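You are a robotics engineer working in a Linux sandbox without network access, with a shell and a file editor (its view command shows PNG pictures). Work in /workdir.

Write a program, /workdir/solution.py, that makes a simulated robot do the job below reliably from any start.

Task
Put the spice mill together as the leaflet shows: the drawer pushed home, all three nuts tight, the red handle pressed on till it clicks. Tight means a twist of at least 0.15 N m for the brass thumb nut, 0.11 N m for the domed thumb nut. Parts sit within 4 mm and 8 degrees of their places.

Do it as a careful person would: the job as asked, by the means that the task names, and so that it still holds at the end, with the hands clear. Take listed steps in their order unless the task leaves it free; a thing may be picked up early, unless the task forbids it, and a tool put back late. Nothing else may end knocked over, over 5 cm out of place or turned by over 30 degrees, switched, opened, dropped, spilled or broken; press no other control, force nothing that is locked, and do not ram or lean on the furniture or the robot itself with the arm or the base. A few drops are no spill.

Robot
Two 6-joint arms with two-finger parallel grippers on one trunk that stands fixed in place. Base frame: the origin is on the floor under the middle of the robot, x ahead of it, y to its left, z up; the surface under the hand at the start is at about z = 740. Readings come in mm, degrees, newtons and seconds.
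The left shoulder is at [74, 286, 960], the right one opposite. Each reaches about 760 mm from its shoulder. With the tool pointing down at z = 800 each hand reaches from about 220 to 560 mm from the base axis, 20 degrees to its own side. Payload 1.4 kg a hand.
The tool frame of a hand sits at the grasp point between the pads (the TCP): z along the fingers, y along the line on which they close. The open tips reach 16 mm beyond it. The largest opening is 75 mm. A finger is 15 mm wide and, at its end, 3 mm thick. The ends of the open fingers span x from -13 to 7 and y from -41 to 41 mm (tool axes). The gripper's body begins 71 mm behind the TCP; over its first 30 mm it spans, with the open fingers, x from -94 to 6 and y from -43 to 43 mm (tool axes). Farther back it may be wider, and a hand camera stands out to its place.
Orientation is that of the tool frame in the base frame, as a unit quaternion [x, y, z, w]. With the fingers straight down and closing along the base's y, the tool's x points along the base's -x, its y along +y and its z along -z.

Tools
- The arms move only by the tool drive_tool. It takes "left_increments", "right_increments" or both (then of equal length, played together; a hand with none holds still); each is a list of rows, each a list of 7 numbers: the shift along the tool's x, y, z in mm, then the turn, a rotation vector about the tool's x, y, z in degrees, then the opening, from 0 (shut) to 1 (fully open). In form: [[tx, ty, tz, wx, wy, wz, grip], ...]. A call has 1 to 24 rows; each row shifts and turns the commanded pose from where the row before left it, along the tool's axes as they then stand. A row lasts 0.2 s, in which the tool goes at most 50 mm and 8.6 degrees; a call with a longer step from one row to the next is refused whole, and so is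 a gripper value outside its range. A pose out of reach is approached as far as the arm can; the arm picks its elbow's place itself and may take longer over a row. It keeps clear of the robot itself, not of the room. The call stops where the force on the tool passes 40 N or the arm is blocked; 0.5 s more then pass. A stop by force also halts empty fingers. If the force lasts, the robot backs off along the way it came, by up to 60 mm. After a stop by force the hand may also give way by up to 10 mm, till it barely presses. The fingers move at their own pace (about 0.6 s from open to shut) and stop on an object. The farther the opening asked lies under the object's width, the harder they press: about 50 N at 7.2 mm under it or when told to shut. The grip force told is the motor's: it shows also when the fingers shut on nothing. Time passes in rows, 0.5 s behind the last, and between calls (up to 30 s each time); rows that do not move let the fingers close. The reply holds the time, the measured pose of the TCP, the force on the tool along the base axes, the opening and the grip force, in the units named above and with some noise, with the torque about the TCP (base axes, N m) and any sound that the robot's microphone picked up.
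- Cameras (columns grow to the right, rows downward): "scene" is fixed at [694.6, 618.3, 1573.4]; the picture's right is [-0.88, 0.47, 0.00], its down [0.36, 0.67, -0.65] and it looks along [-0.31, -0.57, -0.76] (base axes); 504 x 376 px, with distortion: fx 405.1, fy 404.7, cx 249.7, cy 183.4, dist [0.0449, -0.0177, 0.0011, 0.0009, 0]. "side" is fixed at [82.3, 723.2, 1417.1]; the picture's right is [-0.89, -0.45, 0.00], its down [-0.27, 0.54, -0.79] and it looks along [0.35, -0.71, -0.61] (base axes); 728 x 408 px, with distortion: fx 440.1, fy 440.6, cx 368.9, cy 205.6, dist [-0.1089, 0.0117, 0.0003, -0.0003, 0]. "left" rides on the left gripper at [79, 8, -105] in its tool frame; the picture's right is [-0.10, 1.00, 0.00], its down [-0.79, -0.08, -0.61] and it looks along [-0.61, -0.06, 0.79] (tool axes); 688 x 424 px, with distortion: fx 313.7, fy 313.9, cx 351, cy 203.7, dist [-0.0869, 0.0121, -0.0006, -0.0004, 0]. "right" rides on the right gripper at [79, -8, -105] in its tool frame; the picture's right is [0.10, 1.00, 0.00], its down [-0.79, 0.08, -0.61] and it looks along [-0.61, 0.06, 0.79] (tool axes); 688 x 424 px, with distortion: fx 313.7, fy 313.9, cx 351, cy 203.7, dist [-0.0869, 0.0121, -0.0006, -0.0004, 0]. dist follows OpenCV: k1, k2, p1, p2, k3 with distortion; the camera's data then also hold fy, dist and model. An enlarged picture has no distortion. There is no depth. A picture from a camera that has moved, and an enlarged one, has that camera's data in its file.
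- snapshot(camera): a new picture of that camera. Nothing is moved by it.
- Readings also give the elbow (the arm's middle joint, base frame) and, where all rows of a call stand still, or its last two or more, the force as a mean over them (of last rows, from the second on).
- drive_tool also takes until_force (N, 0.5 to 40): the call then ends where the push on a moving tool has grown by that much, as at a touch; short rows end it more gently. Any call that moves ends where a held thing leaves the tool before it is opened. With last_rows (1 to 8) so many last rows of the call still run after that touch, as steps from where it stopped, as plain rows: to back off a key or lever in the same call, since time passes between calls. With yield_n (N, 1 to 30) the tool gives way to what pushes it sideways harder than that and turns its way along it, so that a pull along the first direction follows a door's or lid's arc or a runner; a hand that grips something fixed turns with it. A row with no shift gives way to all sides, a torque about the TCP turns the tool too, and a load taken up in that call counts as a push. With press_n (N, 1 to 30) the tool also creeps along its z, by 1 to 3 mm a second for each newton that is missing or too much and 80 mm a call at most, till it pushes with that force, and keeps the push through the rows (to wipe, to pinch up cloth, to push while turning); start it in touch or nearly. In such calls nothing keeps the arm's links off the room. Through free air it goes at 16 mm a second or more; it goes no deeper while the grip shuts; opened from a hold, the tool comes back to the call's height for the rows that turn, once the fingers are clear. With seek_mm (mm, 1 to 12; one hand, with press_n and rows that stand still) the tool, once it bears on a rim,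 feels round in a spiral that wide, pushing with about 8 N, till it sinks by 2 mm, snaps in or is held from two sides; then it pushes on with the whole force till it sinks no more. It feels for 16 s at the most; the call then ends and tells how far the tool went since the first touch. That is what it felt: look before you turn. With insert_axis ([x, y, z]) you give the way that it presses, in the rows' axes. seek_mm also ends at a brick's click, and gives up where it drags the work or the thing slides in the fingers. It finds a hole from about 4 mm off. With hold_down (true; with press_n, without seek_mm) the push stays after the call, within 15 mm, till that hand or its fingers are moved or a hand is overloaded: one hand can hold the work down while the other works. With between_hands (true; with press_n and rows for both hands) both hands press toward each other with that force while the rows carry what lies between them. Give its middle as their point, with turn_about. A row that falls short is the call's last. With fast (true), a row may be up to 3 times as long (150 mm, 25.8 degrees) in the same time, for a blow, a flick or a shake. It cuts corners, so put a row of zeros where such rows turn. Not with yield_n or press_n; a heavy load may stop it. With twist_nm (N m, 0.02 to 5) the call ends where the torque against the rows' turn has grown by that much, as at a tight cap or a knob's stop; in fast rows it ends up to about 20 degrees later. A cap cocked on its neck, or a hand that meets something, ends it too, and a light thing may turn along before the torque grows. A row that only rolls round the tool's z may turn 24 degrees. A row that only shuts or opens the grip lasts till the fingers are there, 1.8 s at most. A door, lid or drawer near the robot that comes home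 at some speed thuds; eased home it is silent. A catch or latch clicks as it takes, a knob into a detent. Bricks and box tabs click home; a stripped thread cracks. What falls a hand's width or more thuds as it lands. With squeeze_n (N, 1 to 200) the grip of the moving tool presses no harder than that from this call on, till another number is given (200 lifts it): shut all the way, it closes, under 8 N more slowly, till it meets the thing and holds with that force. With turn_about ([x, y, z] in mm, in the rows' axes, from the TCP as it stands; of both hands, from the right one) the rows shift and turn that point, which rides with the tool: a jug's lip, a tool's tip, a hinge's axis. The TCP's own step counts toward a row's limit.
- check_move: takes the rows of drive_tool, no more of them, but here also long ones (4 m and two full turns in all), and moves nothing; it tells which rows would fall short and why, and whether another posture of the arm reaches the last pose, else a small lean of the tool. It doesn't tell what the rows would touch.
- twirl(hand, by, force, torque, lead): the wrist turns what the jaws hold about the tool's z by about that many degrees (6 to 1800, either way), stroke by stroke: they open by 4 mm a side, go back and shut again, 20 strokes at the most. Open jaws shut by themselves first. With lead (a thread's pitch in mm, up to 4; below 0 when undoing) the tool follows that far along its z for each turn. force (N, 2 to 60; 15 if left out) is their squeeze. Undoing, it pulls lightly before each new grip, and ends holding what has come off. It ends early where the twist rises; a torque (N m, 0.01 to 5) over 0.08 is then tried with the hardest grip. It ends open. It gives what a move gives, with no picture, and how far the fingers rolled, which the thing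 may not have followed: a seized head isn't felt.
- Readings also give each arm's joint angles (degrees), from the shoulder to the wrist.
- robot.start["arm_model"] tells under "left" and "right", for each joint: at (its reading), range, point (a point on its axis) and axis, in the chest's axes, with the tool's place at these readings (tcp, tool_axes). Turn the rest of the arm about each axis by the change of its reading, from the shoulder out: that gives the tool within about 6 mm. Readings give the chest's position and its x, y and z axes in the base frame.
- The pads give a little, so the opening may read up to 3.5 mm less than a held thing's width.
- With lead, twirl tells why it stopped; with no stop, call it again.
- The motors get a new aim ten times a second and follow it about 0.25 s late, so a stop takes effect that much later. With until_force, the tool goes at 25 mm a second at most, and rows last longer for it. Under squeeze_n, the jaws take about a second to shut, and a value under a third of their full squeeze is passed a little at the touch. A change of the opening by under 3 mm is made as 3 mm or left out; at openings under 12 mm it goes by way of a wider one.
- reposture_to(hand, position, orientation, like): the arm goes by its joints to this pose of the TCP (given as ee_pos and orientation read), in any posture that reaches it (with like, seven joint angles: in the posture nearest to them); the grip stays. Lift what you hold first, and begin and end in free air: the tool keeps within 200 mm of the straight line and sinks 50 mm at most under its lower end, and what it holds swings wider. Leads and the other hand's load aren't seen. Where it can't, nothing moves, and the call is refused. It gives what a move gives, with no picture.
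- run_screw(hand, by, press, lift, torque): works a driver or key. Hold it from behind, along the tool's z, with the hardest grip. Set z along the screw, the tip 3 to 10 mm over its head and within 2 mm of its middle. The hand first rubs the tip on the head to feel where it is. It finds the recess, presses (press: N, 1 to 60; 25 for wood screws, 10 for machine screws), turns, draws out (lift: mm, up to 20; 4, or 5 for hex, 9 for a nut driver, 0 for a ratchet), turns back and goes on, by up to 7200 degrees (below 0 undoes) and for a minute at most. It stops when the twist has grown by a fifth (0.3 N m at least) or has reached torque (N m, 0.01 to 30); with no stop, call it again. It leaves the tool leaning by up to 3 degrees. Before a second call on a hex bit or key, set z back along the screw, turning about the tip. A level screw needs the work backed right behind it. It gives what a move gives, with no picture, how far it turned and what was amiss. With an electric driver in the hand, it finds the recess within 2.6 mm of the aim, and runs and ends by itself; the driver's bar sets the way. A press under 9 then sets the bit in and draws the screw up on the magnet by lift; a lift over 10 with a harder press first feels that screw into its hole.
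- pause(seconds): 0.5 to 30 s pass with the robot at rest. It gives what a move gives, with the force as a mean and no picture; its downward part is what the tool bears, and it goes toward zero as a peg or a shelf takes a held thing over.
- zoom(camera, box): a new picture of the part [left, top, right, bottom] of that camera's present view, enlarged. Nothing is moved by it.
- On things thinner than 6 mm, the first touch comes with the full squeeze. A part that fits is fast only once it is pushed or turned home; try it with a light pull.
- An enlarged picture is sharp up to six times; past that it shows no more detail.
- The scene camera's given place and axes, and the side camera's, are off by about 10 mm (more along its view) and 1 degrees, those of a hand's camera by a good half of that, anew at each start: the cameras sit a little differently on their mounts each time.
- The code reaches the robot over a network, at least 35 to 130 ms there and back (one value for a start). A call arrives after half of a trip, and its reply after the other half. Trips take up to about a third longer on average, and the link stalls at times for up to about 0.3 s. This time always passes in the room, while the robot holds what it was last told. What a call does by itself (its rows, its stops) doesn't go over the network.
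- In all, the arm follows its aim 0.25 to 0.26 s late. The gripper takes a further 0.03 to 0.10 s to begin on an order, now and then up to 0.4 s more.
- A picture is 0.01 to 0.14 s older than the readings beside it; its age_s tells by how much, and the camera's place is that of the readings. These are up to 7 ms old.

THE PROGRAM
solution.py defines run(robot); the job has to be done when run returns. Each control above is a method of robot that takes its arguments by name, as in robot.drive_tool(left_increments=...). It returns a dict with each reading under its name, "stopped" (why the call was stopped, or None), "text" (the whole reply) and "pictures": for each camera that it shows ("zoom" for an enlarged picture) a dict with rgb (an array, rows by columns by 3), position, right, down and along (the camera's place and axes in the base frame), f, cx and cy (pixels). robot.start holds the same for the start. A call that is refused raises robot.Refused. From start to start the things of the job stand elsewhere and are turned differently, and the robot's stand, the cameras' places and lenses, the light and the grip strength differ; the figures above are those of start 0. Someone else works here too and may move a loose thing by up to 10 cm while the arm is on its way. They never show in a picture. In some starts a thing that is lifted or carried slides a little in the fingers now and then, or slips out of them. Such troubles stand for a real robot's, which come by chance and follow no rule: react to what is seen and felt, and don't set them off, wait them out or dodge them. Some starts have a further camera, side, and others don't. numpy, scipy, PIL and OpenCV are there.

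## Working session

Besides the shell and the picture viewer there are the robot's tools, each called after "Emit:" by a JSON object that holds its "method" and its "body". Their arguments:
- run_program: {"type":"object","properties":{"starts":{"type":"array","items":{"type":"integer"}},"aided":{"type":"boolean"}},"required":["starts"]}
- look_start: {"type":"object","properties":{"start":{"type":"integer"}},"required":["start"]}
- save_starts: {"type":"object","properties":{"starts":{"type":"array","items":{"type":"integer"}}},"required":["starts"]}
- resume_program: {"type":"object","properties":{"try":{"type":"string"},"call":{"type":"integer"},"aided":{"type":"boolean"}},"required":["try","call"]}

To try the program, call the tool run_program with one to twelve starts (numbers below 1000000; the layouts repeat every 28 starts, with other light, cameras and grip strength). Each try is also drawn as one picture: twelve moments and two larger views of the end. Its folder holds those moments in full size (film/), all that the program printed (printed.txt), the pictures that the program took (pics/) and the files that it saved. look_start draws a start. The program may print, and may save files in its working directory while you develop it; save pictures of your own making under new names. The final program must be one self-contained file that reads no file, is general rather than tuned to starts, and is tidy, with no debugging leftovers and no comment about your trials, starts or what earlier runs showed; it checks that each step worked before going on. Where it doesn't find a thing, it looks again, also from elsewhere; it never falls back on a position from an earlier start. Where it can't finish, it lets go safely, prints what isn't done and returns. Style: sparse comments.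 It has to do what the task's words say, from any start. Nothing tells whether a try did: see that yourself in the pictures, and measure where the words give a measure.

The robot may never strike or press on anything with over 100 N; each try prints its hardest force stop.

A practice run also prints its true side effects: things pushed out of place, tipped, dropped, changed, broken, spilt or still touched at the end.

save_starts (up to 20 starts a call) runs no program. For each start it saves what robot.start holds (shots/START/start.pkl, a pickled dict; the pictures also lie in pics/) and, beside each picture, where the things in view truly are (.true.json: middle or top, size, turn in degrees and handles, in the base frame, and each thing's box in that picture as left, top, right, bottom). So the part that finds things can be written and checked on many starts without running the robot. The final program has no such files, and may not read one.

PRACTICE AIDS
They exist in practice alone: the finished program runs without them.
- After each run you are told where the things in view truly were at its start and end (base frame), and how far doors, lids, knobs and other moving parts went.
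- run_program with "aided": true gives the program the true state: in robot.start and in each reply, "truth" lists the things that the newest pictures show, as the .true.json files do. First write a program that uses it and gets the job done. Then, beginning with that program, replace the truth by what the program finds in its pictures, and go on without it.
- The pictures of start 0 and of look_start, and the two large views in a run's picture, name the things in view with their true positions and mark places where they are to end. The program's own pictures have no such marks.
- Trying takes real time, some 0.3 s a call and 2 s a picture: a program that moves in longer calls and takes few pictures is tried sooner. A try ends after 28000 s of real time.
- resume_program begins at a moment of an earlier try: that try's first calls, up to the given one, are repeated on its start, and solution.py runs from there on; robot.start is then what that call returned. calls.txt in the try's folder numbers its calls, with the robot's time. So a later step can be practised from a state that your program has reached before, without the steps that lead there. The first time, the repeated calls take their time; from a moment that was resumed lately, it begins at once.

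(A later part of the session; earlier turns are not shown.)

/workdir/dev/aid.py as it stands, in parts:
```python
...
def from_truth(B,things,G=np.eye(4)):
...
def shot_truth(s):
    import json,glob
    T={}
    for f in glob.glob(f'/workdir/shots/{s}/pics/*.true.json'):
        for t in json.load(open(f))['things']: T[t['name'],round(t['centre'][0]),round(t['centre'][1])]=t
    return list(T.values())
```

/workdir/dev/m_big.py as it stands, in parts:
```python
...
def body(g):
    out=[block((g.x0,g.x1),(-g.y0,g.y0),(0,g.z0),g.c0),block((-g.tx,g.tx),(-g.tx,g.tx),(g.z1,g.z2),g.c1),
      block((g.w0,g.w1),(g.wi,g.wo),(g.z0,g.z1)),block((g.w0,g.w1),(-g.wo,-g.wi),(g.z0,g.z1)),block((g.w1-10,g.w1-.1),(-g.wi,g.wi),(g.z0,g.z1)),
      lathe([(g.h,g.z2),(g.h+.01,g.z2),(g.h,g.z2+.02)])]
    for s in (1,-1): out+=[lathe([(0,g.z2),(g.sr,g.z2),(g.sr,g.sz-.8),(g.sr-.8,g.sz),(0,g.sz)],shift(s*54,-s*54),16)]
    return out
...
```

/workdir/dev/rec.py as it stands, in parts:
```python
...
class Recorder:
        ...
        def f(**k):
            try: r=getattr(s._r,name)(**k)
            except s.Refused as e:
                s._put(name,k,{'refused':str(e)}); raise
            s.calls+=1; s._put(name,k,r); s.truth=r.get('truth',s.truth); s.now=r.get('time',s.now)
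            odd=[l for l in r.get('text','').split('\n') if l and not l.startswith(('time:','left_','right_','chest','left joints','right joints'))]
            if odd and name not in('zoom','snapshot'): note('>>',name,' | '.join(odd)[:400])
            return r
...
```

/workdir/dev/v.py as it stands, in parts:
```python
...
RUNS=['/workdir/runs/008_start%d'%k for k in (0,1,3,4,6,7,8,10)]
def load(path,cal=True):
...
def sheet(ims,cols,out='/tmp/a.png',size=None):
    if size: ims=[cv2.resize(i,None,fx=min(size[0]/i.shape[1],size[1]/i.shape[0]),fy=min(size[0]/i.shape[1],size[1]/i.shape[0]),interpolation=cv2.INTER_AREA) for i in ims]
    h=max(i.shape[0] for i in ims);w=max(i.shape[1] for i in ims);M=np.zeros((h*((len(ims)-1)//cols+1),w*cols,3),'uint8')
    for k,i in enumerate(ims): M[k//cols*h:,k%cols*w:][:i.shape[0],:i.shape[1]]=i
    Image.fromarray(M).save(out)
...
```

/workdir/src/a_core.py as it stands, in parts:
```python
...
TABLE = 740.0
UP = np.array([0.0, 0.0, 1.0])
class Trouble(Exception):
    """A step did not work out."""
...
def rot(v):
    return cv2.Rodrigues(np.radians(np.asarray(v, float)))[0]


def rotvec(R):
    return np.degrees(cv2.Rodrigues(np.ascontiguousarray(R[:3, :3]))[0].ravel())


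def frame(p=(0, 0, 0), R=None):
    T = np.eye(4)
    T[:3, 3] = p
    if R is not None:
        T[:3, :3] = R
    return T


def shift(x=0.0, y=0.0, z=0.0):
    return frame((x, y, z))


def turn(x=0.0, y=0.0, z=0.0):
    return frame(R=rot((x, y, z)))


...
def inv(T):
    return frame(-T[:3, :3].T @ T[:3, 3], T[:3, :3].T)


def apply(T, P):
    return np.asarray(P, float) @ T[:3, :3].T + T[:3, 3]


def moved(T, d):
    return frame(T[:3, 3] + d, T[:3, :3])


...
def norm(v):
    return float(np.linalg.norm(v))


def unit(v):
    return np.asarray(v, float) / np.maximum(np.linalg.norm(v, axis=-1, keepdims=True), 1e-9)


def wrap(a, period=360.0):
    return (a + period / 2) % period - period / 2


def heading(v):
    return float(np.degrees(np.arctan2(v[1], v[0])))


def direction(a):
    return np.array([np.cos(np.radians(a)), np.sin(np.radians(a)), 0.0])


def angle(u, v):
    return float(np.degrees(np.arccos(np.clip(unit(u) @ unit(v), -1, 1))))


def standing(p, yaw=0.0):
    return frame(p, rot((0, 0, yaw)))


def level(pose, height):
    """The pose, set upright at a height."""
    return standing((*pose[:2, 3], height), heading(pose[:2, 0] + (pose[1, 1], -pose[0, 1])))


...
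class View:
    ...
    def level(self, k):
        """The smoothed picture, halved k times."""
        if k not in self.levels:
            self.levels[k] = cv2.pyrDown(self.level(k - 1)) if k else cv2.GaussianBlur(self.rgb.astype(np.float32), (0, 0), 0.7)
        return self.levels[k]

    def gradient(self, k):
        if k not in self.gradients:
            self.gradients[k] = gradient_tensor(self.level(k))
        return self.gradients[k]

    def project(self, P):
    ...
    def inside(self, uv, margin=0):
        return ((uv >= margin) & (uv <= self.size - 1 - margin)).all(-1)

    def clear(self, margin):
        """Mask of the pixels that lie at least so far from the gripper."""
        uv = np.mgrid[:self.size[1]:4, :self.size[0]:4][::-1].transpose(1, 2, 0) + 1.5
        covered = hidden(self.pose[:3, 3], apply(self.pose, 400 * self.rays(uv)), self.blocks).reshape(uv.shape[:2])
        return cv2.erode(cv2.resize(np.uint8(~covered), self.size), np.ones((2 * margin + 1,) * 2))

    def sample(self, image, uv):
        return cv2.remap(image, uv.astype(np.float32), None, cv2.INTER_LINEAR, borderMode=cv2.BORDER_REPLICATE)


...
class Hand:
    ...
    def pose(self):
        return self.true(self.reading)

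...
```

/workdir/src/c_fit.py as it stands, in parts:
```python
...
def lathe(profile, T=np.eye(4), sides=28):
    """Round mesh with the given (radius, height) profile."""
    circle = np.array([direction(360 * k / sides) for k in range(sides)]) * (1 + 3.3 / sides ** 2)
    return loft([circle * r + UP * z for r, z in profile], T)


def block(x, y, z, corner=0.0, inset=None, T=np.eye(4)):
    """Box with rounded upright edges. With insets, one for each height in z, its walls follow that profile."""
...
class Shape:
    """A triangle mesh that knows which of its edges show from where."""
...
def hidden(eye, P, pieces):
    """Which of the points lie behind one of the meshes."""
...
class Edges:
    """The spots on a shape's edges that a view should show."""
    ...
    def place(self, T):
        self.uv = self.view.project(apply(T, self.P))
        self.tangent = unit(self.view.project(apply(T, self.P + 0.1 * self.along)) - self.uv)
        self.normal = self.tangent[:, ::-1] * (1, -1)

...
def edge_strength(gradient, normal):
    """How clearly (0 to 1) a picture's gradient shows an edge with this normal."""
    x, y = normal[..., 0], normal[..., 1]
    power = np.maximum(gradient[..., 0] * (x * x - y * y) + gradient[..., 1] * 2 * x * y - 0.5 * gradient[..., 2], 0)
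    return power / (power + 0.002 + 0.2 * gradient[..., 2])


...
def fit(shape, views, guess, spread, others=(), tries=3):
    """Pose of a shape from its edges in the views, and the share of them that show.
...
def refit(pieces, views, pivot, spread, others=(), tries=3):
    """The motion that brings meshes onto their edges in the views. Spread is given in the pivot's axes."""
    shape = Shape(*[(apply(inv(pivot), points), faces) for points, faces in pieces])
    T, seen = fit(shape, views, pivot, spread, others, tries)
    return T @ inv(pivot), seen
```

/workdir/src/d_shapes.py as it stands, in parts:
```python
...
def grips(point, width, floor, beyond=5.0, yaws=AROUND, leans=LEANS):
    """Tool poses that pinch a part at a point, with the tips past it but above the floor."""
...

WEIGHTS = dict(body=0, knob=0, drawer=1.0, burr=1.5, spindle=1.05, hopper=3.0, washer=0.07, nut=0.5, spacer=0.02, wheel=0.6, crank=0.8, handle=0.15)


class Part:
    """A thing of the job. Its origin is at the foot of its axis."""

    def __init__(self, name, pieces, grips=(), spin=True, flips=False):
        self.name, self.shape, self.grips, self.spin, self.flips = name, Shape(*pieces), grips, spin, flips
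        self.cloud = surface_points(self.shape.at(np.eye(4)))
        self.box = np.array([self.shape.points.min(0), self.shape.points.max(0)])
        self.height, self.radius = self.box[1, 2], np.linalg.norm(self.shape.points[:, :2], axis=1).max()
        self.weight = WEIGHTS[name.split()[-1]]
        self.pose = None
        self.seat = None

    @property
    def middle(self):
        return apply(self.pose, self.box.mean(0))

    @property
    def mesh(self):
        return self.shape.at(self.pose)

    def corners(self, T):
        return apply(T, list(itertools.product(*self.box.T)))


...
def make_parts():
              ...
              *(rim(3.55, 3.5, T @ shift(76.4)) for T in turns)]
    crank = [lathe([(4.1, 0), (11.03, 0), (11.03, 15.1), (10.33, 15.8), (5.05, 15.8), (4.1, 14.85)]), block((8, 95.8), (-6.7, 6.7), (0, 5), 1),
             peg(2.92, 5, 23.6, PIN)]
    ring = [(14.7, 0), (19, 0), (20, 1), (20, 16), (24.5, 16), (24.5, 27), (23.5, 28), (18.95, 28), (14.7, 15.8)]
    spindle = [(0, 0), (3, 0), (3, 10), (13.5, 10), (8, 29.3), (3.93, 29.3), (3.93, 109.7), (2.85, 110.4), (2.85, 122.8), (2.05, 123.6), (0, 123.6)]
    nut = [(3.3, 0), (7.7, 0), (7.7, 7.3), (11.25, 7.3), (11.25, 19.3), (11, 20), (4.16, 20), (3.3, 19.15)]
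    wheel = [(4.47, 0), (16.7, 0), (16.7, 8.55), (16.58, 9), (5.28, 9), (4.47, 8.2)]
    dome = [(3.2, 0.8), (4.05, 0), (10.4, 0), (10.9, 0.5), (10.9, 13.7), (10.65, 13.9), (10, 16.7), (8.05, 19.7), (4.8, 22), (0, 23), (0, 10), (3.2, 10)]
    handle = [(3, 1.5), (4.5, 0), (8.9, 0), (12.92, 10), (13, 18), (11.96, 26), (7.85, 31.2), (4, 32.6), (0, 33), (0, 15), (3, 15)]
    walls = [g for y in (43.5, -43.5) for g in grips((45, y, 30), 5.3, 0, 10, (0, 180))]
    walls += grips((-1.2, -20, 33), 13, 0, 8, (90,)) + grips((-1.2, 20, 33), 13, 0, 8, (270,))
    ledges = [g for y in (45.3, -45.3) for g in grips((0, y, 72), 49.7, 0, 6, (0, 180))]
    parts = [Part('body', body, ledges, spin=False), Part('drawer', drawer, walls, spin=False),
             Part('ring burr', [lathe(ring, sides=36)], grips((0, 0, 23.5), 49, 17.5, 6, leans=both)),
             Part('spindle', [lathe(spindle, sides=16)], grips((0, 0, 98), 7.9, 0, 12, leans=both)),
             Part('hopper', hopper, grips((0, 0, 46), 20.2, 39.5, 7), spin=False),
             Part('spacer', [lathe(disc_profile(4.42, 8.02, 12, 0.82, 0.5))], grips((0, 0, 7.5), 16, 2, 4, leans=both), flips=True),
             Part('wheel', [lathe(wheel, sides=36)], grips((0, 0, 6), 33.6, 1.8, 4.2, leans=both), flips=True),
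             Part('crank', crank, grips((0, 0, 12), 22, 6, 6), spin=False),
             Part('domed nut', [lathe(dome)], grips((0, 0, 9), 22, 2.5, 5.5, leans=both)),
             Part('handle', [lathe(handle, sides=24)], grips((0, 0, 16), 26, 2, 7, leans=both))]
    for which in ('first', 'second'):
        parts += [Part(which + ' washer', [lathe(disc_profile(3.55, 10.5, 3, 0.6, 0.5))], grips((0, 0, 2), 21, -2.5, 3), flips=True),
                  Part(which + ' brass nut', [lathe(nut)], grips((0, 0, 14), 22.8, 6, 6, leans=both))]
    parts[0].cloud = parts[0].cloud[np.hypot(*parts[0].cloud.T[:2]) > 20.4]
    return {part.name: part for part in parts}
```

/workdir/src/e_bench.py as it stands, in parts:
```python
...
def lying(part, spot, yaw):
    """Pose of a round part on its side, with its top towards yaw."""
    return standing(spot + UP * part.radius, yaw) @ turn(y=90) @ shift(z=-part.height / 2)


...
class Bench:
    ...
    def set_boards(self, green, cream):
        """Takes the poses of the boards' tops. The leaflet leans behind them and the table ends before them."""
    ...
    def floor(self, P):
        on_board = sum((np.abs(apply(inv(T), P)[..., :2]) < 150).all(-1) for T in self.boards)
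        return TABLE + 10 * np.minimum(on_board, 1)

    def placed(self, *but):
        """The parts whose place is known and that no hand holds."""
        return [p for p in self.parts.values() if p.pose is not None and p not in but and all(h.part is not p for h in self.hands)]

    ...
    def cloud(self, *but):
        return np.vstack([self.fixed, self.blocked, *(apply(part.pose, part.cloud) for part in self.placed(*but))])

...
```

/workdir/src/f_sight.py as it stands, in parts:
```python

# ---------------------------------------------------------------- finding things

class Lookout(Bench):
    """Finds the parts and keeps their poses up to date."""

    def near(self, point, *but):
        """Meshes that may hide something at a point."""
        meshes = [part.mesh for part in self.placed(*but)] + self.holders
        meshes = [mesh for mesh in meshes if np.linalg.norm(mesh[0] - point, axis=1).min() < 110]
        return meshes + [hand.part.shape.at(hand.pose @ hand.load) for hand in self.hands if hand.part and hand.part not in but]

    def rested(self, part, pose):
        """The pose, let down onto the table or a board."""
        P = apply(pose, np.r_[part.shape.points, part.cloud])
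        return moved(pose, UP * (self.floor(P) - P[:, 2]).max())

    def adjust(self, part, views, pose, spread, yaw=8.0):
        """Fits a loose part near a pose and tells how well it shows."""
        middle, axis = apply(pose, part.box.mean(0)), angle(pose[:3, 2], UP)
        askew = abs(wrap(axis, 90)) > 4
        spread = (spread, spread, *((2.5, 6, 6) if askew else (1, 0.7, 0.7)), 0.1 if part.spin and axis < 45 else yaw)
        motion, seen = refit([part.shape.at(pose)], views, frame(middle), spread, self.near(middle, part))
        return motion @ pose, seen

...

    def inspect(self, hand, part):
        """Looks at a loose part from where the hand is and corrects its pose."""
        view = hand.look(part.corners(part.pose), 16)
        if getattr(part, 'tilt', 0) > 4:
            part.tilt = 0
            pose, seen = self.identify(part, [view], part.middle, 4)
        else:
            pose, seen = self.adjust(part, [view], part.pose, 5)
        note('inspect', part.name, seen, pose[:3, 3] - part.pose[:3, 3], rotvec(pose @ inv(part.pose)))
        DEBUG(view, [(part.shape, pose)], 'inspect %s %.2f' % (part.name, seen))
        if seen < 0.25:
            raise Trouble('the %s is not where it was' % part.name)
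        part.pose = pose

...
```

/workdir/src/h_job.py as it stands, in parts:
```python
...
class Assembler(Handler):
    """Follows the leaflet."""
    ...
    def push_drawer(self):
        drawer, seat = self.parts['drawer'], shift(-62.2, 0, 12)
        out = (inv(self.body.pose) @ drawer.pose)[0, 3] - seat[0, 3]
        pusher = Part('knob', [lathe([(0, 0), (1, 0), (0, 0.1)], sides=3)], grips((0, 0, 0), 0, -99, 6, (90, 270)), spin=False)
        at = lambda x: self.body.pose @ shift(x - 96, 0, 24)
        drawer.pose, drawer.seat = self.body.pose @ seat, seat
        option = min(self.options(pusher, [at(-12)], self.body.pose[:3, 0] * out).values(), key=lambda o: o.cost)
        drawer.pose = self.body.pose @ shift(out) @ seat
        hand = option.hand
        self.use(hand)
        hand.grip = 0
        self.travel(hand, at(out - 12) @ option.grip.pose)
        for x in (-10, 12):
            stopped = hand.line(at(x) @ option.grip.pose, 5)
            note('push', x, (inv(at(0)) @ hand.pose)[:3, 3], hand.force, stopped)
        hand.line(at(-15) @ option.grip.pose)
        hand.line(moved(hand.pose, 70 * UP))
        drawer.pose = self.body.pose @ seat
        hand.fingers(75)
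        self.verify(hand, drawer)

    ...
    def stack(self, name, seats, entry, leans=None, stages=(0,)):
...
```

View /tmp/a.png

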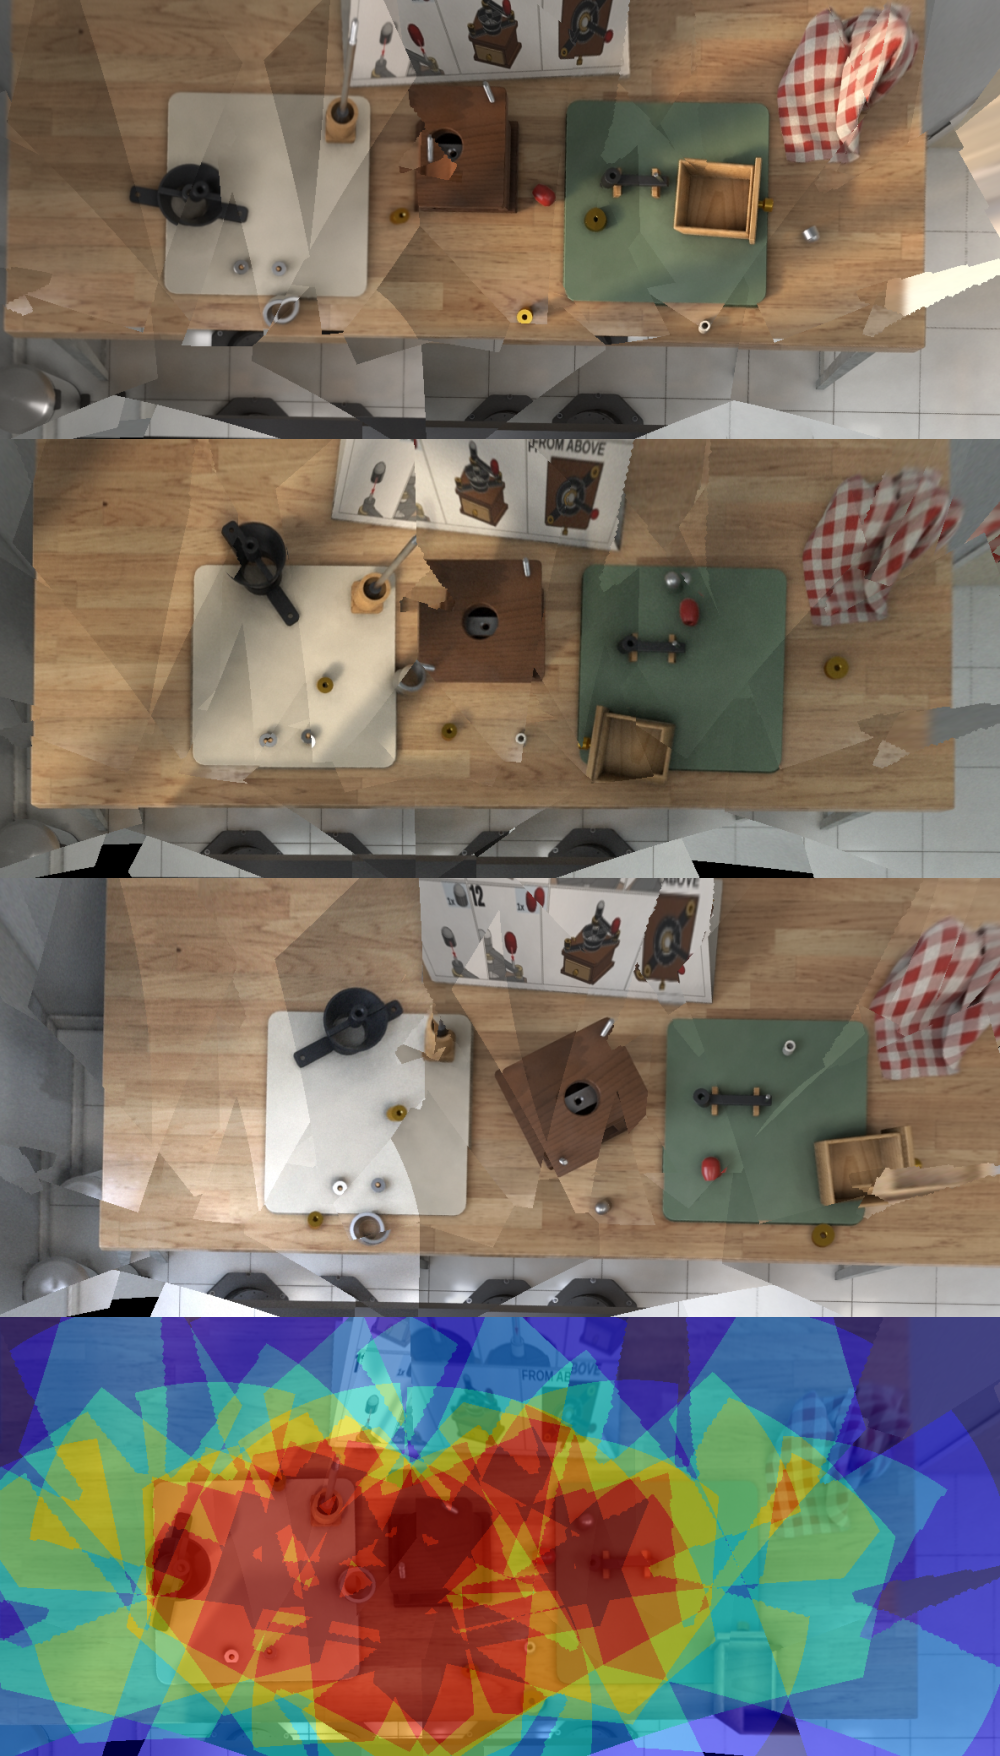

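```bash
cd /workdir/dev; export OMP_NUM_THREADS=1; cat > sv.py <<'E'
from v import *
exec(open('aid.py').read())
def DEBUG(*a): pass
GAUGE=pickle.load(open('gauge.pkl','rb'))
def scene(run):
    s=run.split('start')[-1]
    H,V=load(run);S=[v for v in V if v.tag.startswith('survey')]
    class R: start=pickle.load(open(f'/workdir/shots/{s}/start.pkl','rb'))
    T=Assembler(R);from_truth(T,shot_truth(int(s)),GAUGE[s])
    B=Assembler(R);B.hands=[H['left'],H['right']]
    return s,S,T,B,V
E
cat > z2.py <<'E'
from sv import *
D={}
for run in RUNS:
    s,S,T,B,V=scene(run)
    def col(P,hand=None,k=4):
        c=apply(np.eye(4),P.mean(0));out=[]
        for v in sorted(S,key=lambda v:norm(v.pose[:3,3]-c)):
            uv=v.project(P);ok=v.inside(uv)&(v.sample(v.clear(3),uv[None])[0]>0)
            if ok.mean()>.8 and hand in(None,v.hand): out.append(np.median(np.log(v.sample(v.level(0),uv[None,ok])[0]+5),0))
        return np.median(out[:k],0) if out else None
    g=np.array([(x,y,0) for x in range(-100,101,20) for y in range(-100,101,20)])
    items={'cream':apply(T.boards[1],g),'green':apply(T.boards[0],g),'table':T.centre+g*(.3,.8,0)+(-150,0,0)}
    items.update({p.name:apply(p.pose,p.cloud*.8+p.box.mean(0)*.2) for p in T.placed()})
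    for n,P in items.items():
        c=col(P)
        if c is not None: D.setdefault(n.replace('first ','').replace('second ',''),[]).append([c[1],c[0]-c[1],c[2]-c[1]])
    print(s,'table L/R',[ (lambda c:np.r_[c[1],c[0]-c[1],c[2]-c[1]])(col(items['table'],h)) for h in B.hands],[np.round(wrap(heading(b[:3,0]),90),1) for b in T.boards],(inv(T.boards[0])@T.boards[1])[:2,3])
for n,a in D.items():
    a=np.array(a);print('%-10s'%n,len(a),'mean',a.mean(0),'min',a.min(0),'max',a.max(0))
E
python3 z2.py
```

```text
0 table L/R [array([ 4.95,  0.23, -0.32], dtype=float32), array([ 4.82,  0.24, -0.3 ], dtype=float32)] [np.float64(-1.1), np.float64(-1.1)] [ -0. 590.]
1 table L/R [array([ 5.19,  0.24, -0.35], dtype=float32), array([ 5.09,  0.26, -0.35], dtype=float32)] [np.float64(-1.8), np.float64(-0.8)] [  2. 596.]
3 table L/R [array([ 4.66,  0.23, -0.22], dtype=float32), array([ 4.7 ,  0.22, -0.29], dtype=float32)] [np.float64(-1.4), np.float64(-0.4)] [-11.  572.9]
4 table L/R [array([ 4.74,  0.22, -0.27], dtype=float32), array([ 4.66,  0.17, -0.21], dtype=float32)] [np.float64(-0.3), np.float64(-2.3)] [ -1. 593.]
6 table L/R [array([ 5.08,  0.16, -0.17], dtype=float32), array([ 4.87,  0.21, -0.25], dtype=float32)] [np.float64(-1.1), np.float64(-1.1)] [ -0. 590.]
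7 table L/R [array([ 5.09,  0.26, -0.32], dtype=float32), array([ 5.02,  0.24, -0.32], dtype=float32)] [np.float64(-5.7), np.float64(-1.7)] [-25.08 573.65]
8 table L/R [array([ 4.65,  0.25, -0.27], dtype=float32), array([ 4.58,  0.21, -0.27], dtype=float32)] [np.float64(0.3), np.float64(1.3)] [  6. 595.]
10 table L/R [array([ 5.18,  0.21, -0.19], dtype=float32), array([ 4.86,  0.24, -0.22], dtype=float32)] [np.float64(1.9), np.float64(-1.1)] [ 49.7 585.2]
cream      8 mean [ 5.13  0.08 -0.12] min [ 4.83  0.01 -0.16] max [ 5.38  0.13 -0.03]
green      8 mean [ 4.62 -0.12 -0.19] min [ 4.46 -0.17 -0.25] max [ 4.82 -0.02 -0.15]
table      8 mean [ 4.83  0.23 -0.28] min [ 4.59  0.2  -0.34] max [ 5.08  0.25 -0.22]
body       8 mean [ 4.13  0.34 -0.29] min [ 3.84  0.3  -0.33] max [ 4.32  0.38 -0.23]
drawer     8 mean [ 4.53  0.25 -0.36] min [ 4.29  0.2  -0.45] max [ 4.69  0.32 -0.29]
ring burr  8 mean [ 4.42  0.07 -0.09] min [ 4.16  0.01 -0.17] max [ 4.65  0.15 -0.04]
spindle    8 mean [ 4.57  0.18 -0.22] min [ 4.31  0.12 -0.29] max [ 4.78  0.22 -0.14]
hopper     8 mean [ 3.67  0.03 -0.03] min [ 3.45 -0.05 -0.11] max [3.89 0.11 0.08]
spacer     8 mean [ 4.9   0.05 -0.09] min [ 4.74 -0.02 -0.16] max [ 5.1   0.1  -0.03]
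wheel      8 mean [ 4.46  0.25 -1.03] min [ 4.28  0.22 -1.12] max [ 4.79  0.27 -0.91]
crank      8 mean [ 3.9  -0.01 -0.01] min [ 3.68 -0.06 -0.06] max [4.09 0.03 0.04]
domed nut  8 mean [ 4.58  0.06 -0.08] min [ 4.42 -0.03 -0.18] max [ 4.74  0.18 -0.02]
handle     8 mean [ 3.91  0.95 -0.11] min [ 3.65  0.89 -0.16] max [ 4.1   1.1  -0.05]
washer     16 mean [ 4.78  0.02 -0.02] min [ 4.56 -0.02 -0.07] max [5.12 0.05 0.03]
brass nut  16 mean [ 4.45  0.3  -1.05] min [ 4.22  0.25 -1.22] max [ 4.84  0.43 -0.9 ]
```

```bash
cd /workdir; python3 - <<'E'
s=open('src/d_shapes.py').read()
s=s.replace("""WEIGHTS = dict(body=0, knob=0, drawer=1.0, burr=1.5, spindle=1.05, hopper=3.0, washer=0.07, nut=0.5, spacer=0.02, wheel=0.6, crank=0.8, handle=0.15)
""","""# Colours as the logarithms of green, of red over green and of blue over green.
WALNUT, PINE, STEEL, IRON = (4.1, 0.34, -0.29), (4.55, 0.25, -0.36), (4.6, 0.05, -0.06), (3.75, 0.01, -0.02)
BRASS, WHITE, RED, GREEN, CREAM = (4.45, 0.28, -1.04), (4.95, 0.05, -0.09), (3.9, 0.95, -0.11), (4.6, -0.12, -0.19), (5.1, 0.08, -0.12)
""")
s=s.replace('''    """A thing of the job. Its origin is at the foot of its axis."""

    def __init__(self, name, pieces, grips=(), spin=True, flips=False):
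        self.name, self.shape, self.grips, self.spin, self.flips = name, Shape(*pieces), grips, spin, flips
''','''    """A thing of the job. Its origin is at the foot of its axis; once it is on the mill, seat is its pose there."""

    def __init__(self, name, pieces, colour, weight=0.0, grips=(), spin=True, flips=False):
        self.name, self.shape, self.colour, self.weight = name, Shape(*pieces), colour, weight
        self.grips, self.spin, self.flips = grips, spin, flips
''').replace("""        self.weight = WEIGHTS[name.split()[-1]]
        self.pose = None
        self.seat = None
""","""        self.pose = self.seat = None
""")
for a,b in (("body, ledges","body, WALNUT, 0, ledges"),("drawer, walls","drawer, PINE, 1, walls"),("(ring, sides=36)], ","(ring, sides=36)], STEEL, 1.5, "),("(spindle, sides=16)], ","(spindle, sides=16)], STEEL, 1.05, "),
 ("'hopper', hopper, ","'hopper', hopper, IRON, 3, "),("0.82, 0.5))], ","0.82, 0.5))], WHITE, 0.02, "),("(wheel, sides=36)], ","(wheel, sides=36)], BRASS, 0.6, "),("'crank', crank, ","'crank', crank, IRON, 0.8, "),
 ("[lathe(dome)], ","[lathe(dome)], STEEL, 0.5, "),("(handle, sides=24)], ","(handle, sides=24)], RED, 0.15, "),("0.6, 0.5))], ","0.6, 0.5))], STEEL, 0.07, "),("[lathe(nut)], ","[lathe(nut)], BRASS, 0.5, ")):
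    assert a in s,a; s=s.replace(a,b)
s=s.replace("(3, 1.5), (4.5, 0), (8.9, 0), (12.92, 10), (13, 18), (11.96, 26), (7.85, 31.2), (4, 32.6), (0, 33), (0, 15), (3, 15)]","(3, 1.5), (4.5, 0), (8.9, 0), (12.92, 10), (13, 18), (11.96, 26), (7.85, 31.2), (4, 32.6), (0, 33), (0, 19), (3, 19)]")
open('src/d_shapes.py','w').write(s)
s=open('src/h_job.py').read()
s=s.replace("sides=3)], grips((0, 0, 0)","sides=3)], BRASS, 0, grips((0, 0, 0)")
open('src/h_job.py','w').write(s)
s=open('src/e_bench.py').read()
s=s.replace("on_board = sum((np.abs(apply(inv(T), P)[..., :2]) < 150).all(-1) for T in self.boards)",
"on_board = sum(np.linalg.norm(np.maximum(np.abs(apply(inv(T), P)[..., :2]) - 130, 0), axis=-1) < 20 for T in self.boards)")
open('src/e_bench.py','w').write(s)
E
cat > src/f_find.py <<'E'


# ---------------------------------------------------------------- finding things

def tint(rgb):
    logs = np.log(rgb + 5)
    return np.stack([logs[..., 1], logs[..., 0] - logs[..., 1], logs[..., 2] - logs[..., 1]], axis=-1)


def likeness(tints, colour):
    """How well (0 to 1) tints go with a colour."""
    allowed = np.r_[0.6, 0.12 + 0.22 * np.abs(colour[1:])]
    return 1 / (1 + (((tints - colour) / allowed) ** 2).sum(-1) ** 2)


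class Chart:
    """The table as from straight above, put together from several views: its tints and how busy it looks."""

    CELL = 2.5

    def __init__(self, views):
        x, y = np.mgrid[120:800:self.CELL, -880:680:self.CELL]
        self.places = np.dstack([x, y, np.full_like(x, TABLE + 14)])
        layers, merits = [], []
        for view in views:
            uv, sight = view.project(self.places), view.pose[:3, 3] - self.places
            power = view.gradient(0)[..., 2]
            busy = cv2.GaussianBlur(power / (power + 0.03), (0, 0), 2)
            layers.append(view.sample(np.dstack([tint(view.level(0)), busy]), uv))
            merits.append(unit(sight)[..., 2] * view.inside(uv) * view.sample(view.clear(4), uv))
        best = np.argsort(merits, axis=0)[:-4:-1]
        merits = np.take_along_axis(np.array(merits), best, 0)
        layers = np.take_along_axis(np.array(layers), np.where(merits > 0.3, best, best[:1])[..., None], 0)
        self.seen = merits[0] > 0.3
        self.tints, self.busy = np.median(layers[..., :3], axis=0), np.median(layers[..., 3], axis=0) * self.seen

    def blur(self, image, size):
        return cv2.GaussianBlur(image.astype(np.float32), (0, 0), size / self.CELL)

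    def peaks(self, image, apart, count):
        """The places where the image is highest."""
        image, found = image.copy(), []
        while len(found) < count and image.max() > 0:
            found.append(self.places.reshape(-1, 3)[image.argmax()])
            image[np.linalg.norm(self.places - found[-1], axis=2) < apart] = 0
        return found


def facing(views, point, count):
    """The views that show a point best, the best one last."""
    def merit(view):
        eye = view.pose[:3, 3]
        shows = view.inside(view.project(point), 12) and not hidden(eye, point[None], view.blocks)[0]
        return shows * view.f[0] * (eye - point)[2] / norm(eye - point) ** 2

    return [view for view in sorted(views, key=merit)[-count:] if merit(view) > 0]


def glance(shape, views, pose, reach, others=()):
    """Shifts a shape over the table to where the views show its edges best. Returns how well, and the pose."""
    ticks = np.linspace(-reach, reach, 11)
    shifts = np.array([(x, y, 0) for x in ticks for y in ticks])
    total, count = np.zeros(len(shifts)), 1e-6
    for view in views:
        size = view.f[0] / norm(view.pose[:3, 3] - pose[:3, 3])
        level = int(np.clip(np.log2(size * reach / 10 + 1e-3) + 0.5, 0, 3))
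        edges = Edges(view, shape, pose, others, max(3, size * np.ptp(shape.points, axis=0).max() / 16), 60)
        if len(edges.P) > 8:
            uv = view.project(apply(pose, edges.P) + shifts[:, None]) / 2 ** level
            total += edge_strength(view.sample(view.gradient(level), uv), edges.normal).sum(1)
            count += len(edges.P)
    return total.max() / count, moved(pose, shifts[total.argmax()])


class Finder(Bench):
    """Finds the boards and the parts in pictures."""

    def near(self, point, *but):
        """Meshes that may hide something at a point."""
        meshes = [part.mesh for part in self.placed(*but)] + self.holders
        meshes = [mesh for mesh in meshes if np.linalg.norm(mesh[0] - point, axis=1).min() < 110]
        return meshes + [hand.part.shape.at(hand.pose @ hand.load) for hand in self.hands if hand.part and hand.part not in but]

    def rested(self, part, pose):
        """The pose, let down onto the table or a board."""
        P = apply(pose, np.r_[part.shape.points, part.cloud])
        return moved(pose, UP * (self.floor(P) - P[:, 2]).max())

    def adjust(self, part, views, pose, spread, yaw=8.0):
        """Fits a loose part near a pose and tells how well it shows."""
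        middle, axis = apply(pose, part.box.mean(0)), angle(pose[:3, 2], UP)
        askew = abs(wrap(axis, 90)) > 3
        spread = (spread, spread, *((2.5, 6, 6) if askew else (1, 0.7, 0.7)), 0.1 if part.spin and abs(wrap(axis, 180)) < 45 else yaw)
        motion, seen = refit([part.shape.at(pose)], views, frame(middle), spread, self.near(middle, part))
        return motion @ pose, seen

    def coloured(self, part, views, pose):
        """How well the views show the part's colour at a pose."""
        P = apply(pose, part.cloud[::len(part.cloud) // 60 + 1] * 0.8 + part.box.mean(0) * 0.2)
        tints = [np.median(tint(view.sample(view.level(0), view.project(P)[None])[0]), axis=0) for view in views]
        return likeness(np.median(tints, axis=0), part.colour)

    def postures(self, part, at):
        """The ways in which a part may rest at a place."""
        centred = frame(-part.box.mean(0))
        poses = [standing(at, yaw) @ centred for yaw in ((0,) if part.spin else range(0, 360, 15))]
        if part.spin:
            poses += [lying(part, at, yaw) for yaw in range(0, 180 if part.flips else 360, 30) if part.height > 10]
            poses += [frame(at) @ turn(y=180) @ centred] * (not part.flips and part.colour in (BRASS, STEEL) and part.height < 30)
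            ring = np.array([direction(a) for a in range(0, 360, 15)])
            slope = (self.floor(at + (part.radius + 3) * ring) - TABLE) @ ring
            if norm(slope) > 1:
                poses += [frame(at, rot(np.cross(unit(slope), UP) * tilt)) @ centred for tilt in (14, 26)]
        return [self.rested(part, pose) for pose in poses]

    def identify(self, part, views, at, reach, keep=2):
        """The way of resting near a place that fits the views best: how well, and the pose."""
        others, best = self.near(at, part), (0.0, None)
        found = sorted((glance(part.shape, views[-3:], pose, reach, others) for pose in self.postures(part, at)), key=lambda f: -f[0])
        for _, pose in found[:keep]:
            pose, seen = self.adjust(part, views, self.rested(part, pose), reach / 4, 10)
            best = max(best, (seen * (0.5 + 0.5 * self.coloured(part, views, pose)), pose), key=lambda f: f[0])
        return best

    def find_boards(self, views):
        chart, shape = Chart(views), Shape(block((-150, 150), (-150, 150), (-10, 0), 20))
        boards = []
        for colour in (GREEN, CREAM):
            cover = cv2.blur(likeness(chart.tints, colour) * chart.seen, (int(300 / chart.CELL),) * 2)
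            if boards:
                cover *= np.linalg.norm(chart.places - boards[0][:3, 3] - (0, 590, 0), axis=2) < 110
            at = chart.peaks(cover, 1, 1)[0] - 4 * UP
            seeing = facing(views, at, 6)
            pose = max((glance(shape, seeing, standing(at, yaw), 40) for yaw in range(-12, 13, 3)), key=lambda f: f[0])[1]
            pose, seen = fit(shape, seeing, pose, (6, 6, 0.3, 0.1, 0.1, 2))
            note('board', seen)
            if seen < 0.3:
                raise Trouble('a parts board was not found')
            boards.append(level(pose, TABLE + 10))
        self.set_boards(*boards)

    def homes(self, part):
        """Where a part lies if it is in its holder."""
        green, cream = self.boards
        return {'spindle': [cream @ shift(100, -105, 2)], 'crank': [green @ shift(25, 90.5, 9) @ turn(z=-90)],
                'washer': [cream @ shift(-110, y, 8) for y in (-20, 40)]}.get(part.name.split()[-1], [])

    def overlaps(self, part, pose):
        P = apply(pose, part.box.mean(0))
        return any(np.linalg.norm((apply(other.pose, other.cloud) - P)[:, :2], axis=1).min() < 6 for other in self.placed(part))

    def candidates(self, part, views, chart, open_places):
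        """Likely poses of a part, with how well each fits."""
        found = []
        for pose in self.homes(part):
            if (seeing := facing(views, apply(pose, part.box.mean(0)), 4)) and not self.overlaps(part, pose):
                pose, seen = self.adjust(part, seeing, pose, 3, 3)
                found.append((seen * (0.5 + 0.5 * self.coloured(part, seeing, pose)), pose))
        if max((seen for seen, _ in found), default=0) > 0.4:
            return found
        size = np.sort(np.ptp(part.box, axis=0))[1:].prod() ** 0.5 / 2
        like, busy = likeness(chart.tints, part.colour), chart.blur(chart.busy, size * 0.7)
        promise = chart.blur(like, size * 0.5) * np.maximum(busy - 0.8 * chart.blur(chart.busy, size * 2), 0)
        for at in chart.peaks(promise * open_places, size + 10, 5):
            if seeing := facing(views, at, 4):
                found.append(self.identify(part, seeing, at, max(8, 0.55 * size)))
        return found

    def find(self, views, parts):
        """Looks for the parts in the views, the large ones first."""
        chart = Chart(views)
        x, y = (chart.places - self.centre)[..., :2].transpose(2, 0, 1)
        table = chart.seen & (x > -225) & (x < np.where(abs(y) < 225, 165, 260)) & (abs(y) < 680)
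        for large in (True, False):
            taken = cKDTree(np.vstack([self.fixed[self.fixed[:, 2] > TABLE + 11], *(apply(p.pose, p.cloud) for p in self.placed())])[:, :2])
            open_places = table & (taken.query(chart.places[..., :2], distance_upper_bound=6)[0] > 5)
            group = [part for part in parts if (part.box.ptp().max() > 60 if False else np.ptp(part.box, axis=0).max() > 60) == large]
            found = [(seen, part, pose) for part in group for seen, pose in self.candidates(part, views, chart, open_places)]
            for seen, part, pose in sorted(found, key=lambda f: -f[0]):
                FOUND.append((part.name, seen, pose))
                if seen > 0.3 and part.pose is None and not self.overlaps(part, pose):
                    part.pose = pose
E
python3 - <<'E'
s=open('/workdir/src/f_sight.py').read()
a=s.index('    def near(');b=s.index('    def inspect(')
s=s[:a]+s[b:]
s=s.replace('class Lookout(Bench):\n    """Finds the parts and keeps their poses up to date."""','class Lookout(Finder):\n    """Keeps the poses of the parts up to date."""').replace('finding things','looking')
open('/workdir/src/f_sight.py','w').write(s)
E
cd dev; cat > z3.py <<'E'
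from sv import *
def note(*a): pass
for run in [RUNS[int(k)] for k in sys.argv[1:]]:
    s,S,T,B,V=scene(run);FOUND=[];t=time.time()
    B.find_boards(S)
    print('==',s,[((b[:3,3]-c[:3,3])[:2],round(heading(b[:3,0])-heading(c[:3,0]),1)) for b,c in zip(B.boards,T.boards)],round(time.time()-t),end=' ')
    B.body.seat=None
    B.find(S,list(B.parts.values()));print(round(time.time()-t))
    for n,p in B.parts.items():
        twins=[q for q in T.placed() if q.name.split(' ',1)[-1]==n.split(' ',1)[-1]] if n[:5] in('first','secon') else [T.parts[n]]
        twins=[q for q in twins if q.pose is not None]
        if not twins: print('  ',n,'no truth',p.pose is not None and p.middle);continue
        d=lambda pose:min((norm(apply(pose,p.box.mean(0))-q.middle),angle(pose[:3,2],q.pose[:3,2]) if p.spin else norm(rotvec(inv(pose)@q.pose))) for q in twins)
        c=[(sc,d(pose)) for m,sc,pose in FOUND if m==n and pose is not None]
        good=max([sc for sc,e in c if e[0]<8],default=0);bad=max([sc for sc,e in c if e[0]>=8],default=0)
        e=d(p.pose) if p.pose is not None else (999,0)
        if n[:3]!='sec' or e[0]>3: print('  %s%s %.2f/%.2f'%('!!' if e[0]>4 or e[1]>10 else '',n[:8],good,bad),'(%.0f,%.0f)'%e if e[0]>2 or e[1]>5 else '',end='')
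    print()
E
export OMP_NUM_THREADS=1; (python3 z3.py 0 1 2 3 > /tmp/o1 2>&1 & python3 z3.py 4 5 6 7 > /tmp/o2 2>&1; wait); cat /tmp/o1 /tmp/o2
```

```text
board 0.7681465133305592
board 0.7446769992615155
== 0 [(array([-0.49, -0.93]), 0.2), (array([-1.13,  0.4 ]), 0.0)] 3 Traceback (most recent call last):
  File "/workdir/dev/z3.py", line 8, in <module>
    B.find(S,list(B.parts.values()));print(round(time.time()-t))
    ~~~~~~^^^^^^^^^^^^^^^^^^^^^^^^^^
  File "<string>", line 1211, in find
NameError: name 'FOUND' is not defined. Did you mean: 'AROUND'?
board 0.7591610797739163
board 0.16686981504297174
Traceback (most recent call last):
  File "/workdir/dev/z3.py", line 5, in <module>
    B.find_boards(S)
    ~~~~~~~~~~~~~^^^
  File "<string>", line 1169, in find_boards
v.Trouble: a parts board was not found
```

```bash
cd /workdir/dev; export OMP_NUM_THREADS=1; sed -i 's/FOUND=\[\];/FOUND=v.FOUND=[];/; s/^def note.*/import v;v.note=lambda *a:None/' z3.py; cat > z4.py <<'E'
from sv import *
ims=[]
for run in (RUNS[4],RUNS[7]):
    s,S,T,B,V=scene(run);c=Chart(S)
    rgb=np.exp(np.stack([c.tints[...,0]+c.tints[...,1],c.tints[...,0],c.tints[...,0]+c.tints[...,2]],-1))-5
    f=lambda a:np.uint8(np.clip(a,0,255))[::-1,::-1]
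    g=lambda a:f(np.dstack([a*255]*3))
    ims+=[f(rgb*c.seen[...,None]),g(c.busy*2),g(likeness(c.tints,CREAM)*c.seen),g(likeness(c.tints,GREEN)*c.seen)]
sheet(ims,2)
E
python3 z4.py
```

```text
(no output)
```

View /tmp/a.png

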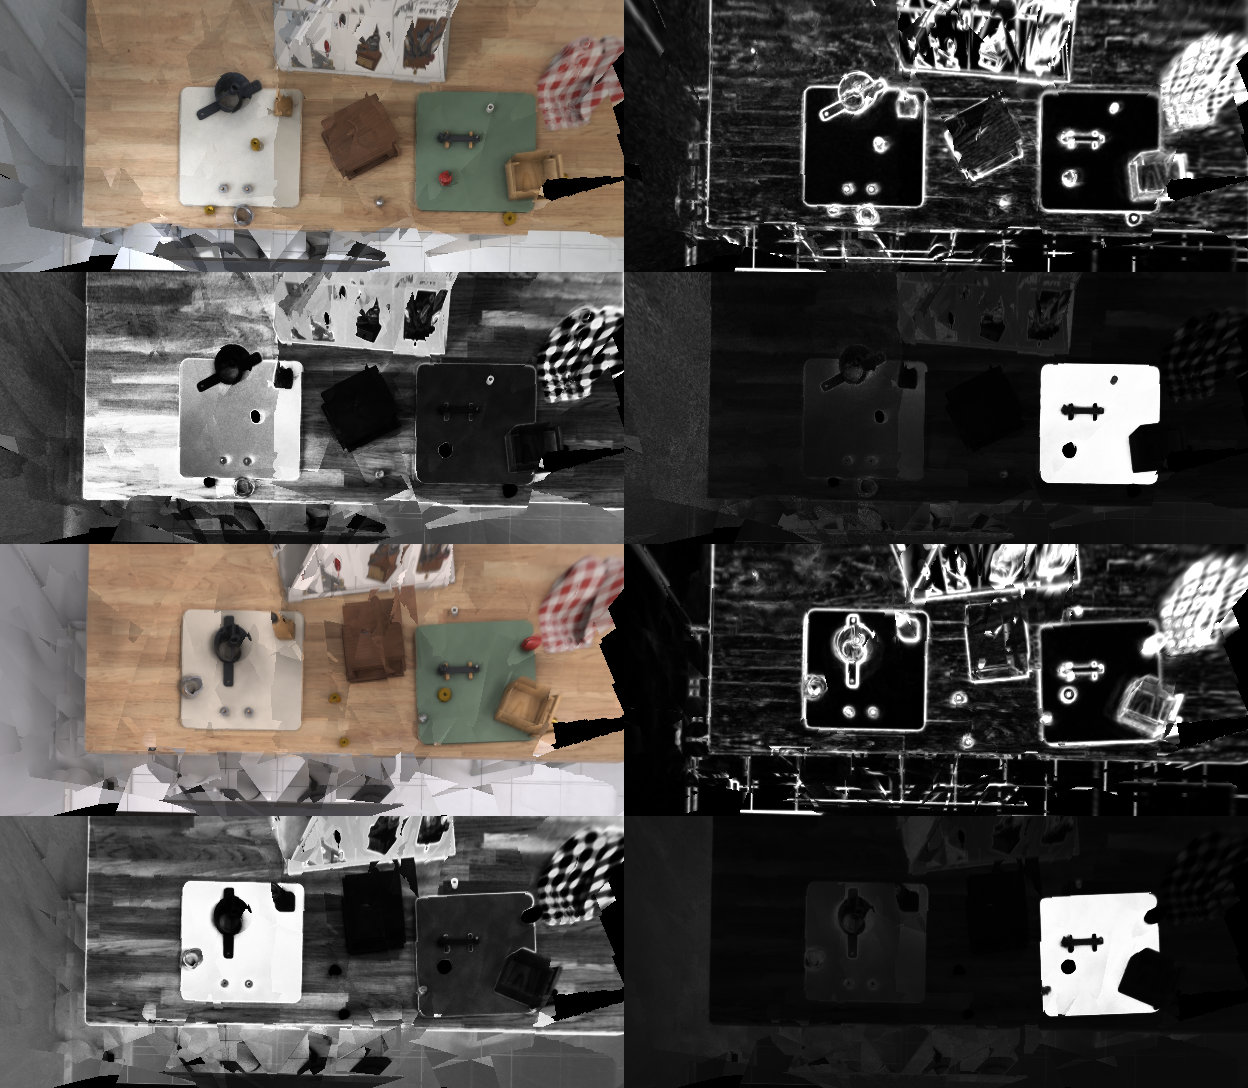

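```bash
cd /workdir; python3 - <<'E'
s=open('src/f_find.py').read()
s=s.replace("""        boards = []
        for colour in (GREEN, CREAM):
            cover = cv2.blur(likeness(chart.tints, colour) * chart.seen, (int(300 / chart.CELL),) * 2)
""","""        boards, busy = [], np.minimum(chart.busy, 0.4)
        outline = chart.mean(busy, 324) * 324 ** 2 - chart.mean(busy, 276) * 276 ** 2
        for colour in (GREEN, CREAM):
            cover = chart.mean(likeness(chart.tints, colour) * chart.seen, 300) * (outline / 28800 - chart.mean(busy, 276))
""").replace("""    def peaks(self""","""    def mean(self, image, side):
        return cv2.blur(image.astype(np.float32), (int(side / self.CELL),) * 2)

    def peaks(self""").replace("(part.box.ptp().max() > 60 if False else np.ptp(part.box, axis=0).max() > 60)","(np.ptp(part.box, axis=0).max() > 60)")
open('src/f_find.py','w').write(s)
E
cd dev;export OMP_NUM_THREADS=1; (python3 z3.py 0 1 2 3 > /tmp/o1 2>&1 & python3 z3.py 4 5 6 7 > /tmp/o2 2>&1; wait); cat /tmp/o1 /tmp/o2
```

```text
== 0 [(array([-0.5 , -0.97]), 0.2), (array([-1.13,  0.4 ]), 0.0)] 3 Traceback (most recent call last):
  File "/workdir/dev/z3.py", line 8, in <module>
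    B.find(S,list(B.parts.values()));print(round(time.time()-t))
    ~~~~~~^^^^^^^^^^^^^^^^^^^^^^^^^^
  File "<string>", line 1213, in find
  File "<string>", line 1201, in candidates
  File "<string>", line 1153, in identify
  File "<string>", line 1143, in postures
TypeError: can't multiply sequence by non-int of type 'numpy.bool'
== 6 [(array([-0.89, -0.11]), 0.1), (array([-0.96,  0.23]), -0.0)] 3 Traceback (most recent call last):
  File "/workdir/dev/z3.py", line 8, in <module>
    B.find(S,list(B.parts.values()));print(round(time.time()-t))
    ~~~~~~^^^^^^^^^^^^^^^^^^^^^^^^^^
  File "<string>", line 1213, in find
  File "<string>", line 1201, in candidates
  File "<string>", line 1153, in identify
  File "<string>", line 1143, in postures
TypeError: can't multiply sequence by non-int of type 'numpy.bool'
```

```bash
cd /workdir; python3 - <<'E'
s=open('src/f_find.py').read()
s=s.replace("""            poses += [frame(at) @ turn(y=180) @ centred] * (not part.flips and part.colour in (BRASS, STEEL) and part.height < 30)
""","""            if not part.flips and part.name.endswith(('brass nut', 'burr')):
                poses.append(frame(at) @ turn(y=180) @ centred)
""")
open('src/f_find.py','w').write(s)
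E
cd dev;export OMP_NUM_THREADS=1; (python3 z3.py 0 1 2 3 > /tmp/o1 2>&1 & python3 z3.py 4 5 6 7 > /tmp/o2 2>&1; wait); cat /tmp/o1 /tmp/o2
```

```text
== 0 [(array([-0.5 , -0.97]), 0.2), (array([-1.13,  0.4 ]), 0.0)] 4 27
  !!body 0.61/0.22 (2,180)  drawer 0.70/0.26   !!ring bur 0.70/0.25 (1,18)  spindle 0.42/0.00   !!hopper 0.65/0.19 (1,180)  spacer 0.79/0.50   wheel 0.83/0.30   crank 0.72/0.00   !!domed nu 0.62/0.52 (1,88)  !!handle 0.85/0.28 (1,40)  first wa 0.64/0.00   first br 0.83/0.39 
== 1 [(array([-0.78,  0.17]), 0.1), (array([-1.35,  0.71]), -0.3)] 3 28
  body 0.71/0.17   drawer 0.72/0.56   ring bur 0.73/0.32   !!spindle 0.36/0.43 (821,90)  hopper 0.66/0.16   spacer 0.81/0.47   wheel 0.82/0.41   crank 0.75/0.00   domed nu 0.63/0.40   !!handle 0.84/0.23 (1,88)  first wa 0.76/0.00   first br 0.81/0.42 
== 3 [(array([-0.54, -0.24]), -0.2), (array([-1.26,  1.06]), -0.0)] 3 25
  !!body 0.59/0.18 (2,90)  drawer 0.64/0.29   !!ring bur 0.00/0.30 (629,0)  spindle 0.42/0.00   !!hopper 0.69/0.19 (1,180)  spacer 0.80/0.47   wheel 0.80/0.32   crank 0.71/0.00   domed nu 0.43/0.48   !!handle 0.79/0.30 (2,90)  first wa 0.76/0.00   first br 0.82/0.45 
== 4 [(array([-0.08, -0.07]), -0.0), (array([ 0.23, -0.21]), 0.3)] 3 24
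  body 0.70/0.19   drawer 0.73/0.55   !!ring bur 0.00/0.35 (645,90)  spindle 0.45/0.00   hopper 0.73/0.17   spacer 0.75/0.48   !!wheel 0.76/0.37 (1,16)  crank 0.63/0.00   !!domed nu 0.41/0.48 (392,0)  !!handle 0.83/0.25 (0,59)  first wa 0.69/0.00   first br 0.83/0.44 
== 6 [(array([-0.89, -0.11]), 0.1), (array([-0.96,  0.23]), -0.0)] 3 25
  !!body 0.00/0.19 (999,0)  drawer 0.71/0.21   ring bur 0.72/0.32   spindle 0.58/0.00   !!hopper 0.60/0.22 (1,180)  spacer 0.83/0.45   wheel 0.74/0.28 (1,6)  crank 0.71/0.00   domed nu 0.55/0.45   !!handle 0.80/0.00 (1,90)  first wa 0.59/0.00   first br 0.85/0.38 
== 7 [(array([-0.7 ,  0.39]), 0.1), (array([-0.86, -0.01]), -0.5)] 3 26
  !!body 0.00/0.21 (999,0)  drawer 0.60/0.33   ring bur 0.69/0.32   spindle 0.36/0.34 (2,0)  !!hopper 0.66/0.25 (1,180)  spacer 0.77/0.49   wheel 0.81/0.38   crank 0.74/0.00   domed nu 0.41/0.58   handle 0.74/0.23   first wa 0.79/0.00   first br 0.81/0.38 
== 8 [(array([-0.19,  0.09]), 0.2), (array([-0.94,  0.39]), -0.3)] 2 24
  !!body 0.00/0.38 (11,90)  drawer 0.64/0.42   ring bur 0.66/0.28   spindle 0.38/0.32   hopper 0.55/0.17   spacer 0.75/0.39   wheel 0.83/0.38   crank 0.72/0.00   domed nu 0.39/0.49   !!handle 0.71/0.25 (2,100)  first wa 0.73/0.00   first br 0.80/0.37 
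== 10 [(array([-0.42, -0.4 ]), 0.4), (array([-0.9 , -0.69]), -0.0)] 3 21
  body 0.68/0.16   drawer 0.64/0.46   ring bur 0.63/0.26   spindle 0.52/0.00   hopper 0.68/0.21   !!spacer 0.72/0.48 (1,90)  wheel 0.82/0.30   crank 0.62/0.00   !!domed nu 0.38/0.49 (588,0)  !!handle 0.00/0.19 (999,0)  first wa 0.66/0.00   first br 0.75/0.40 
```

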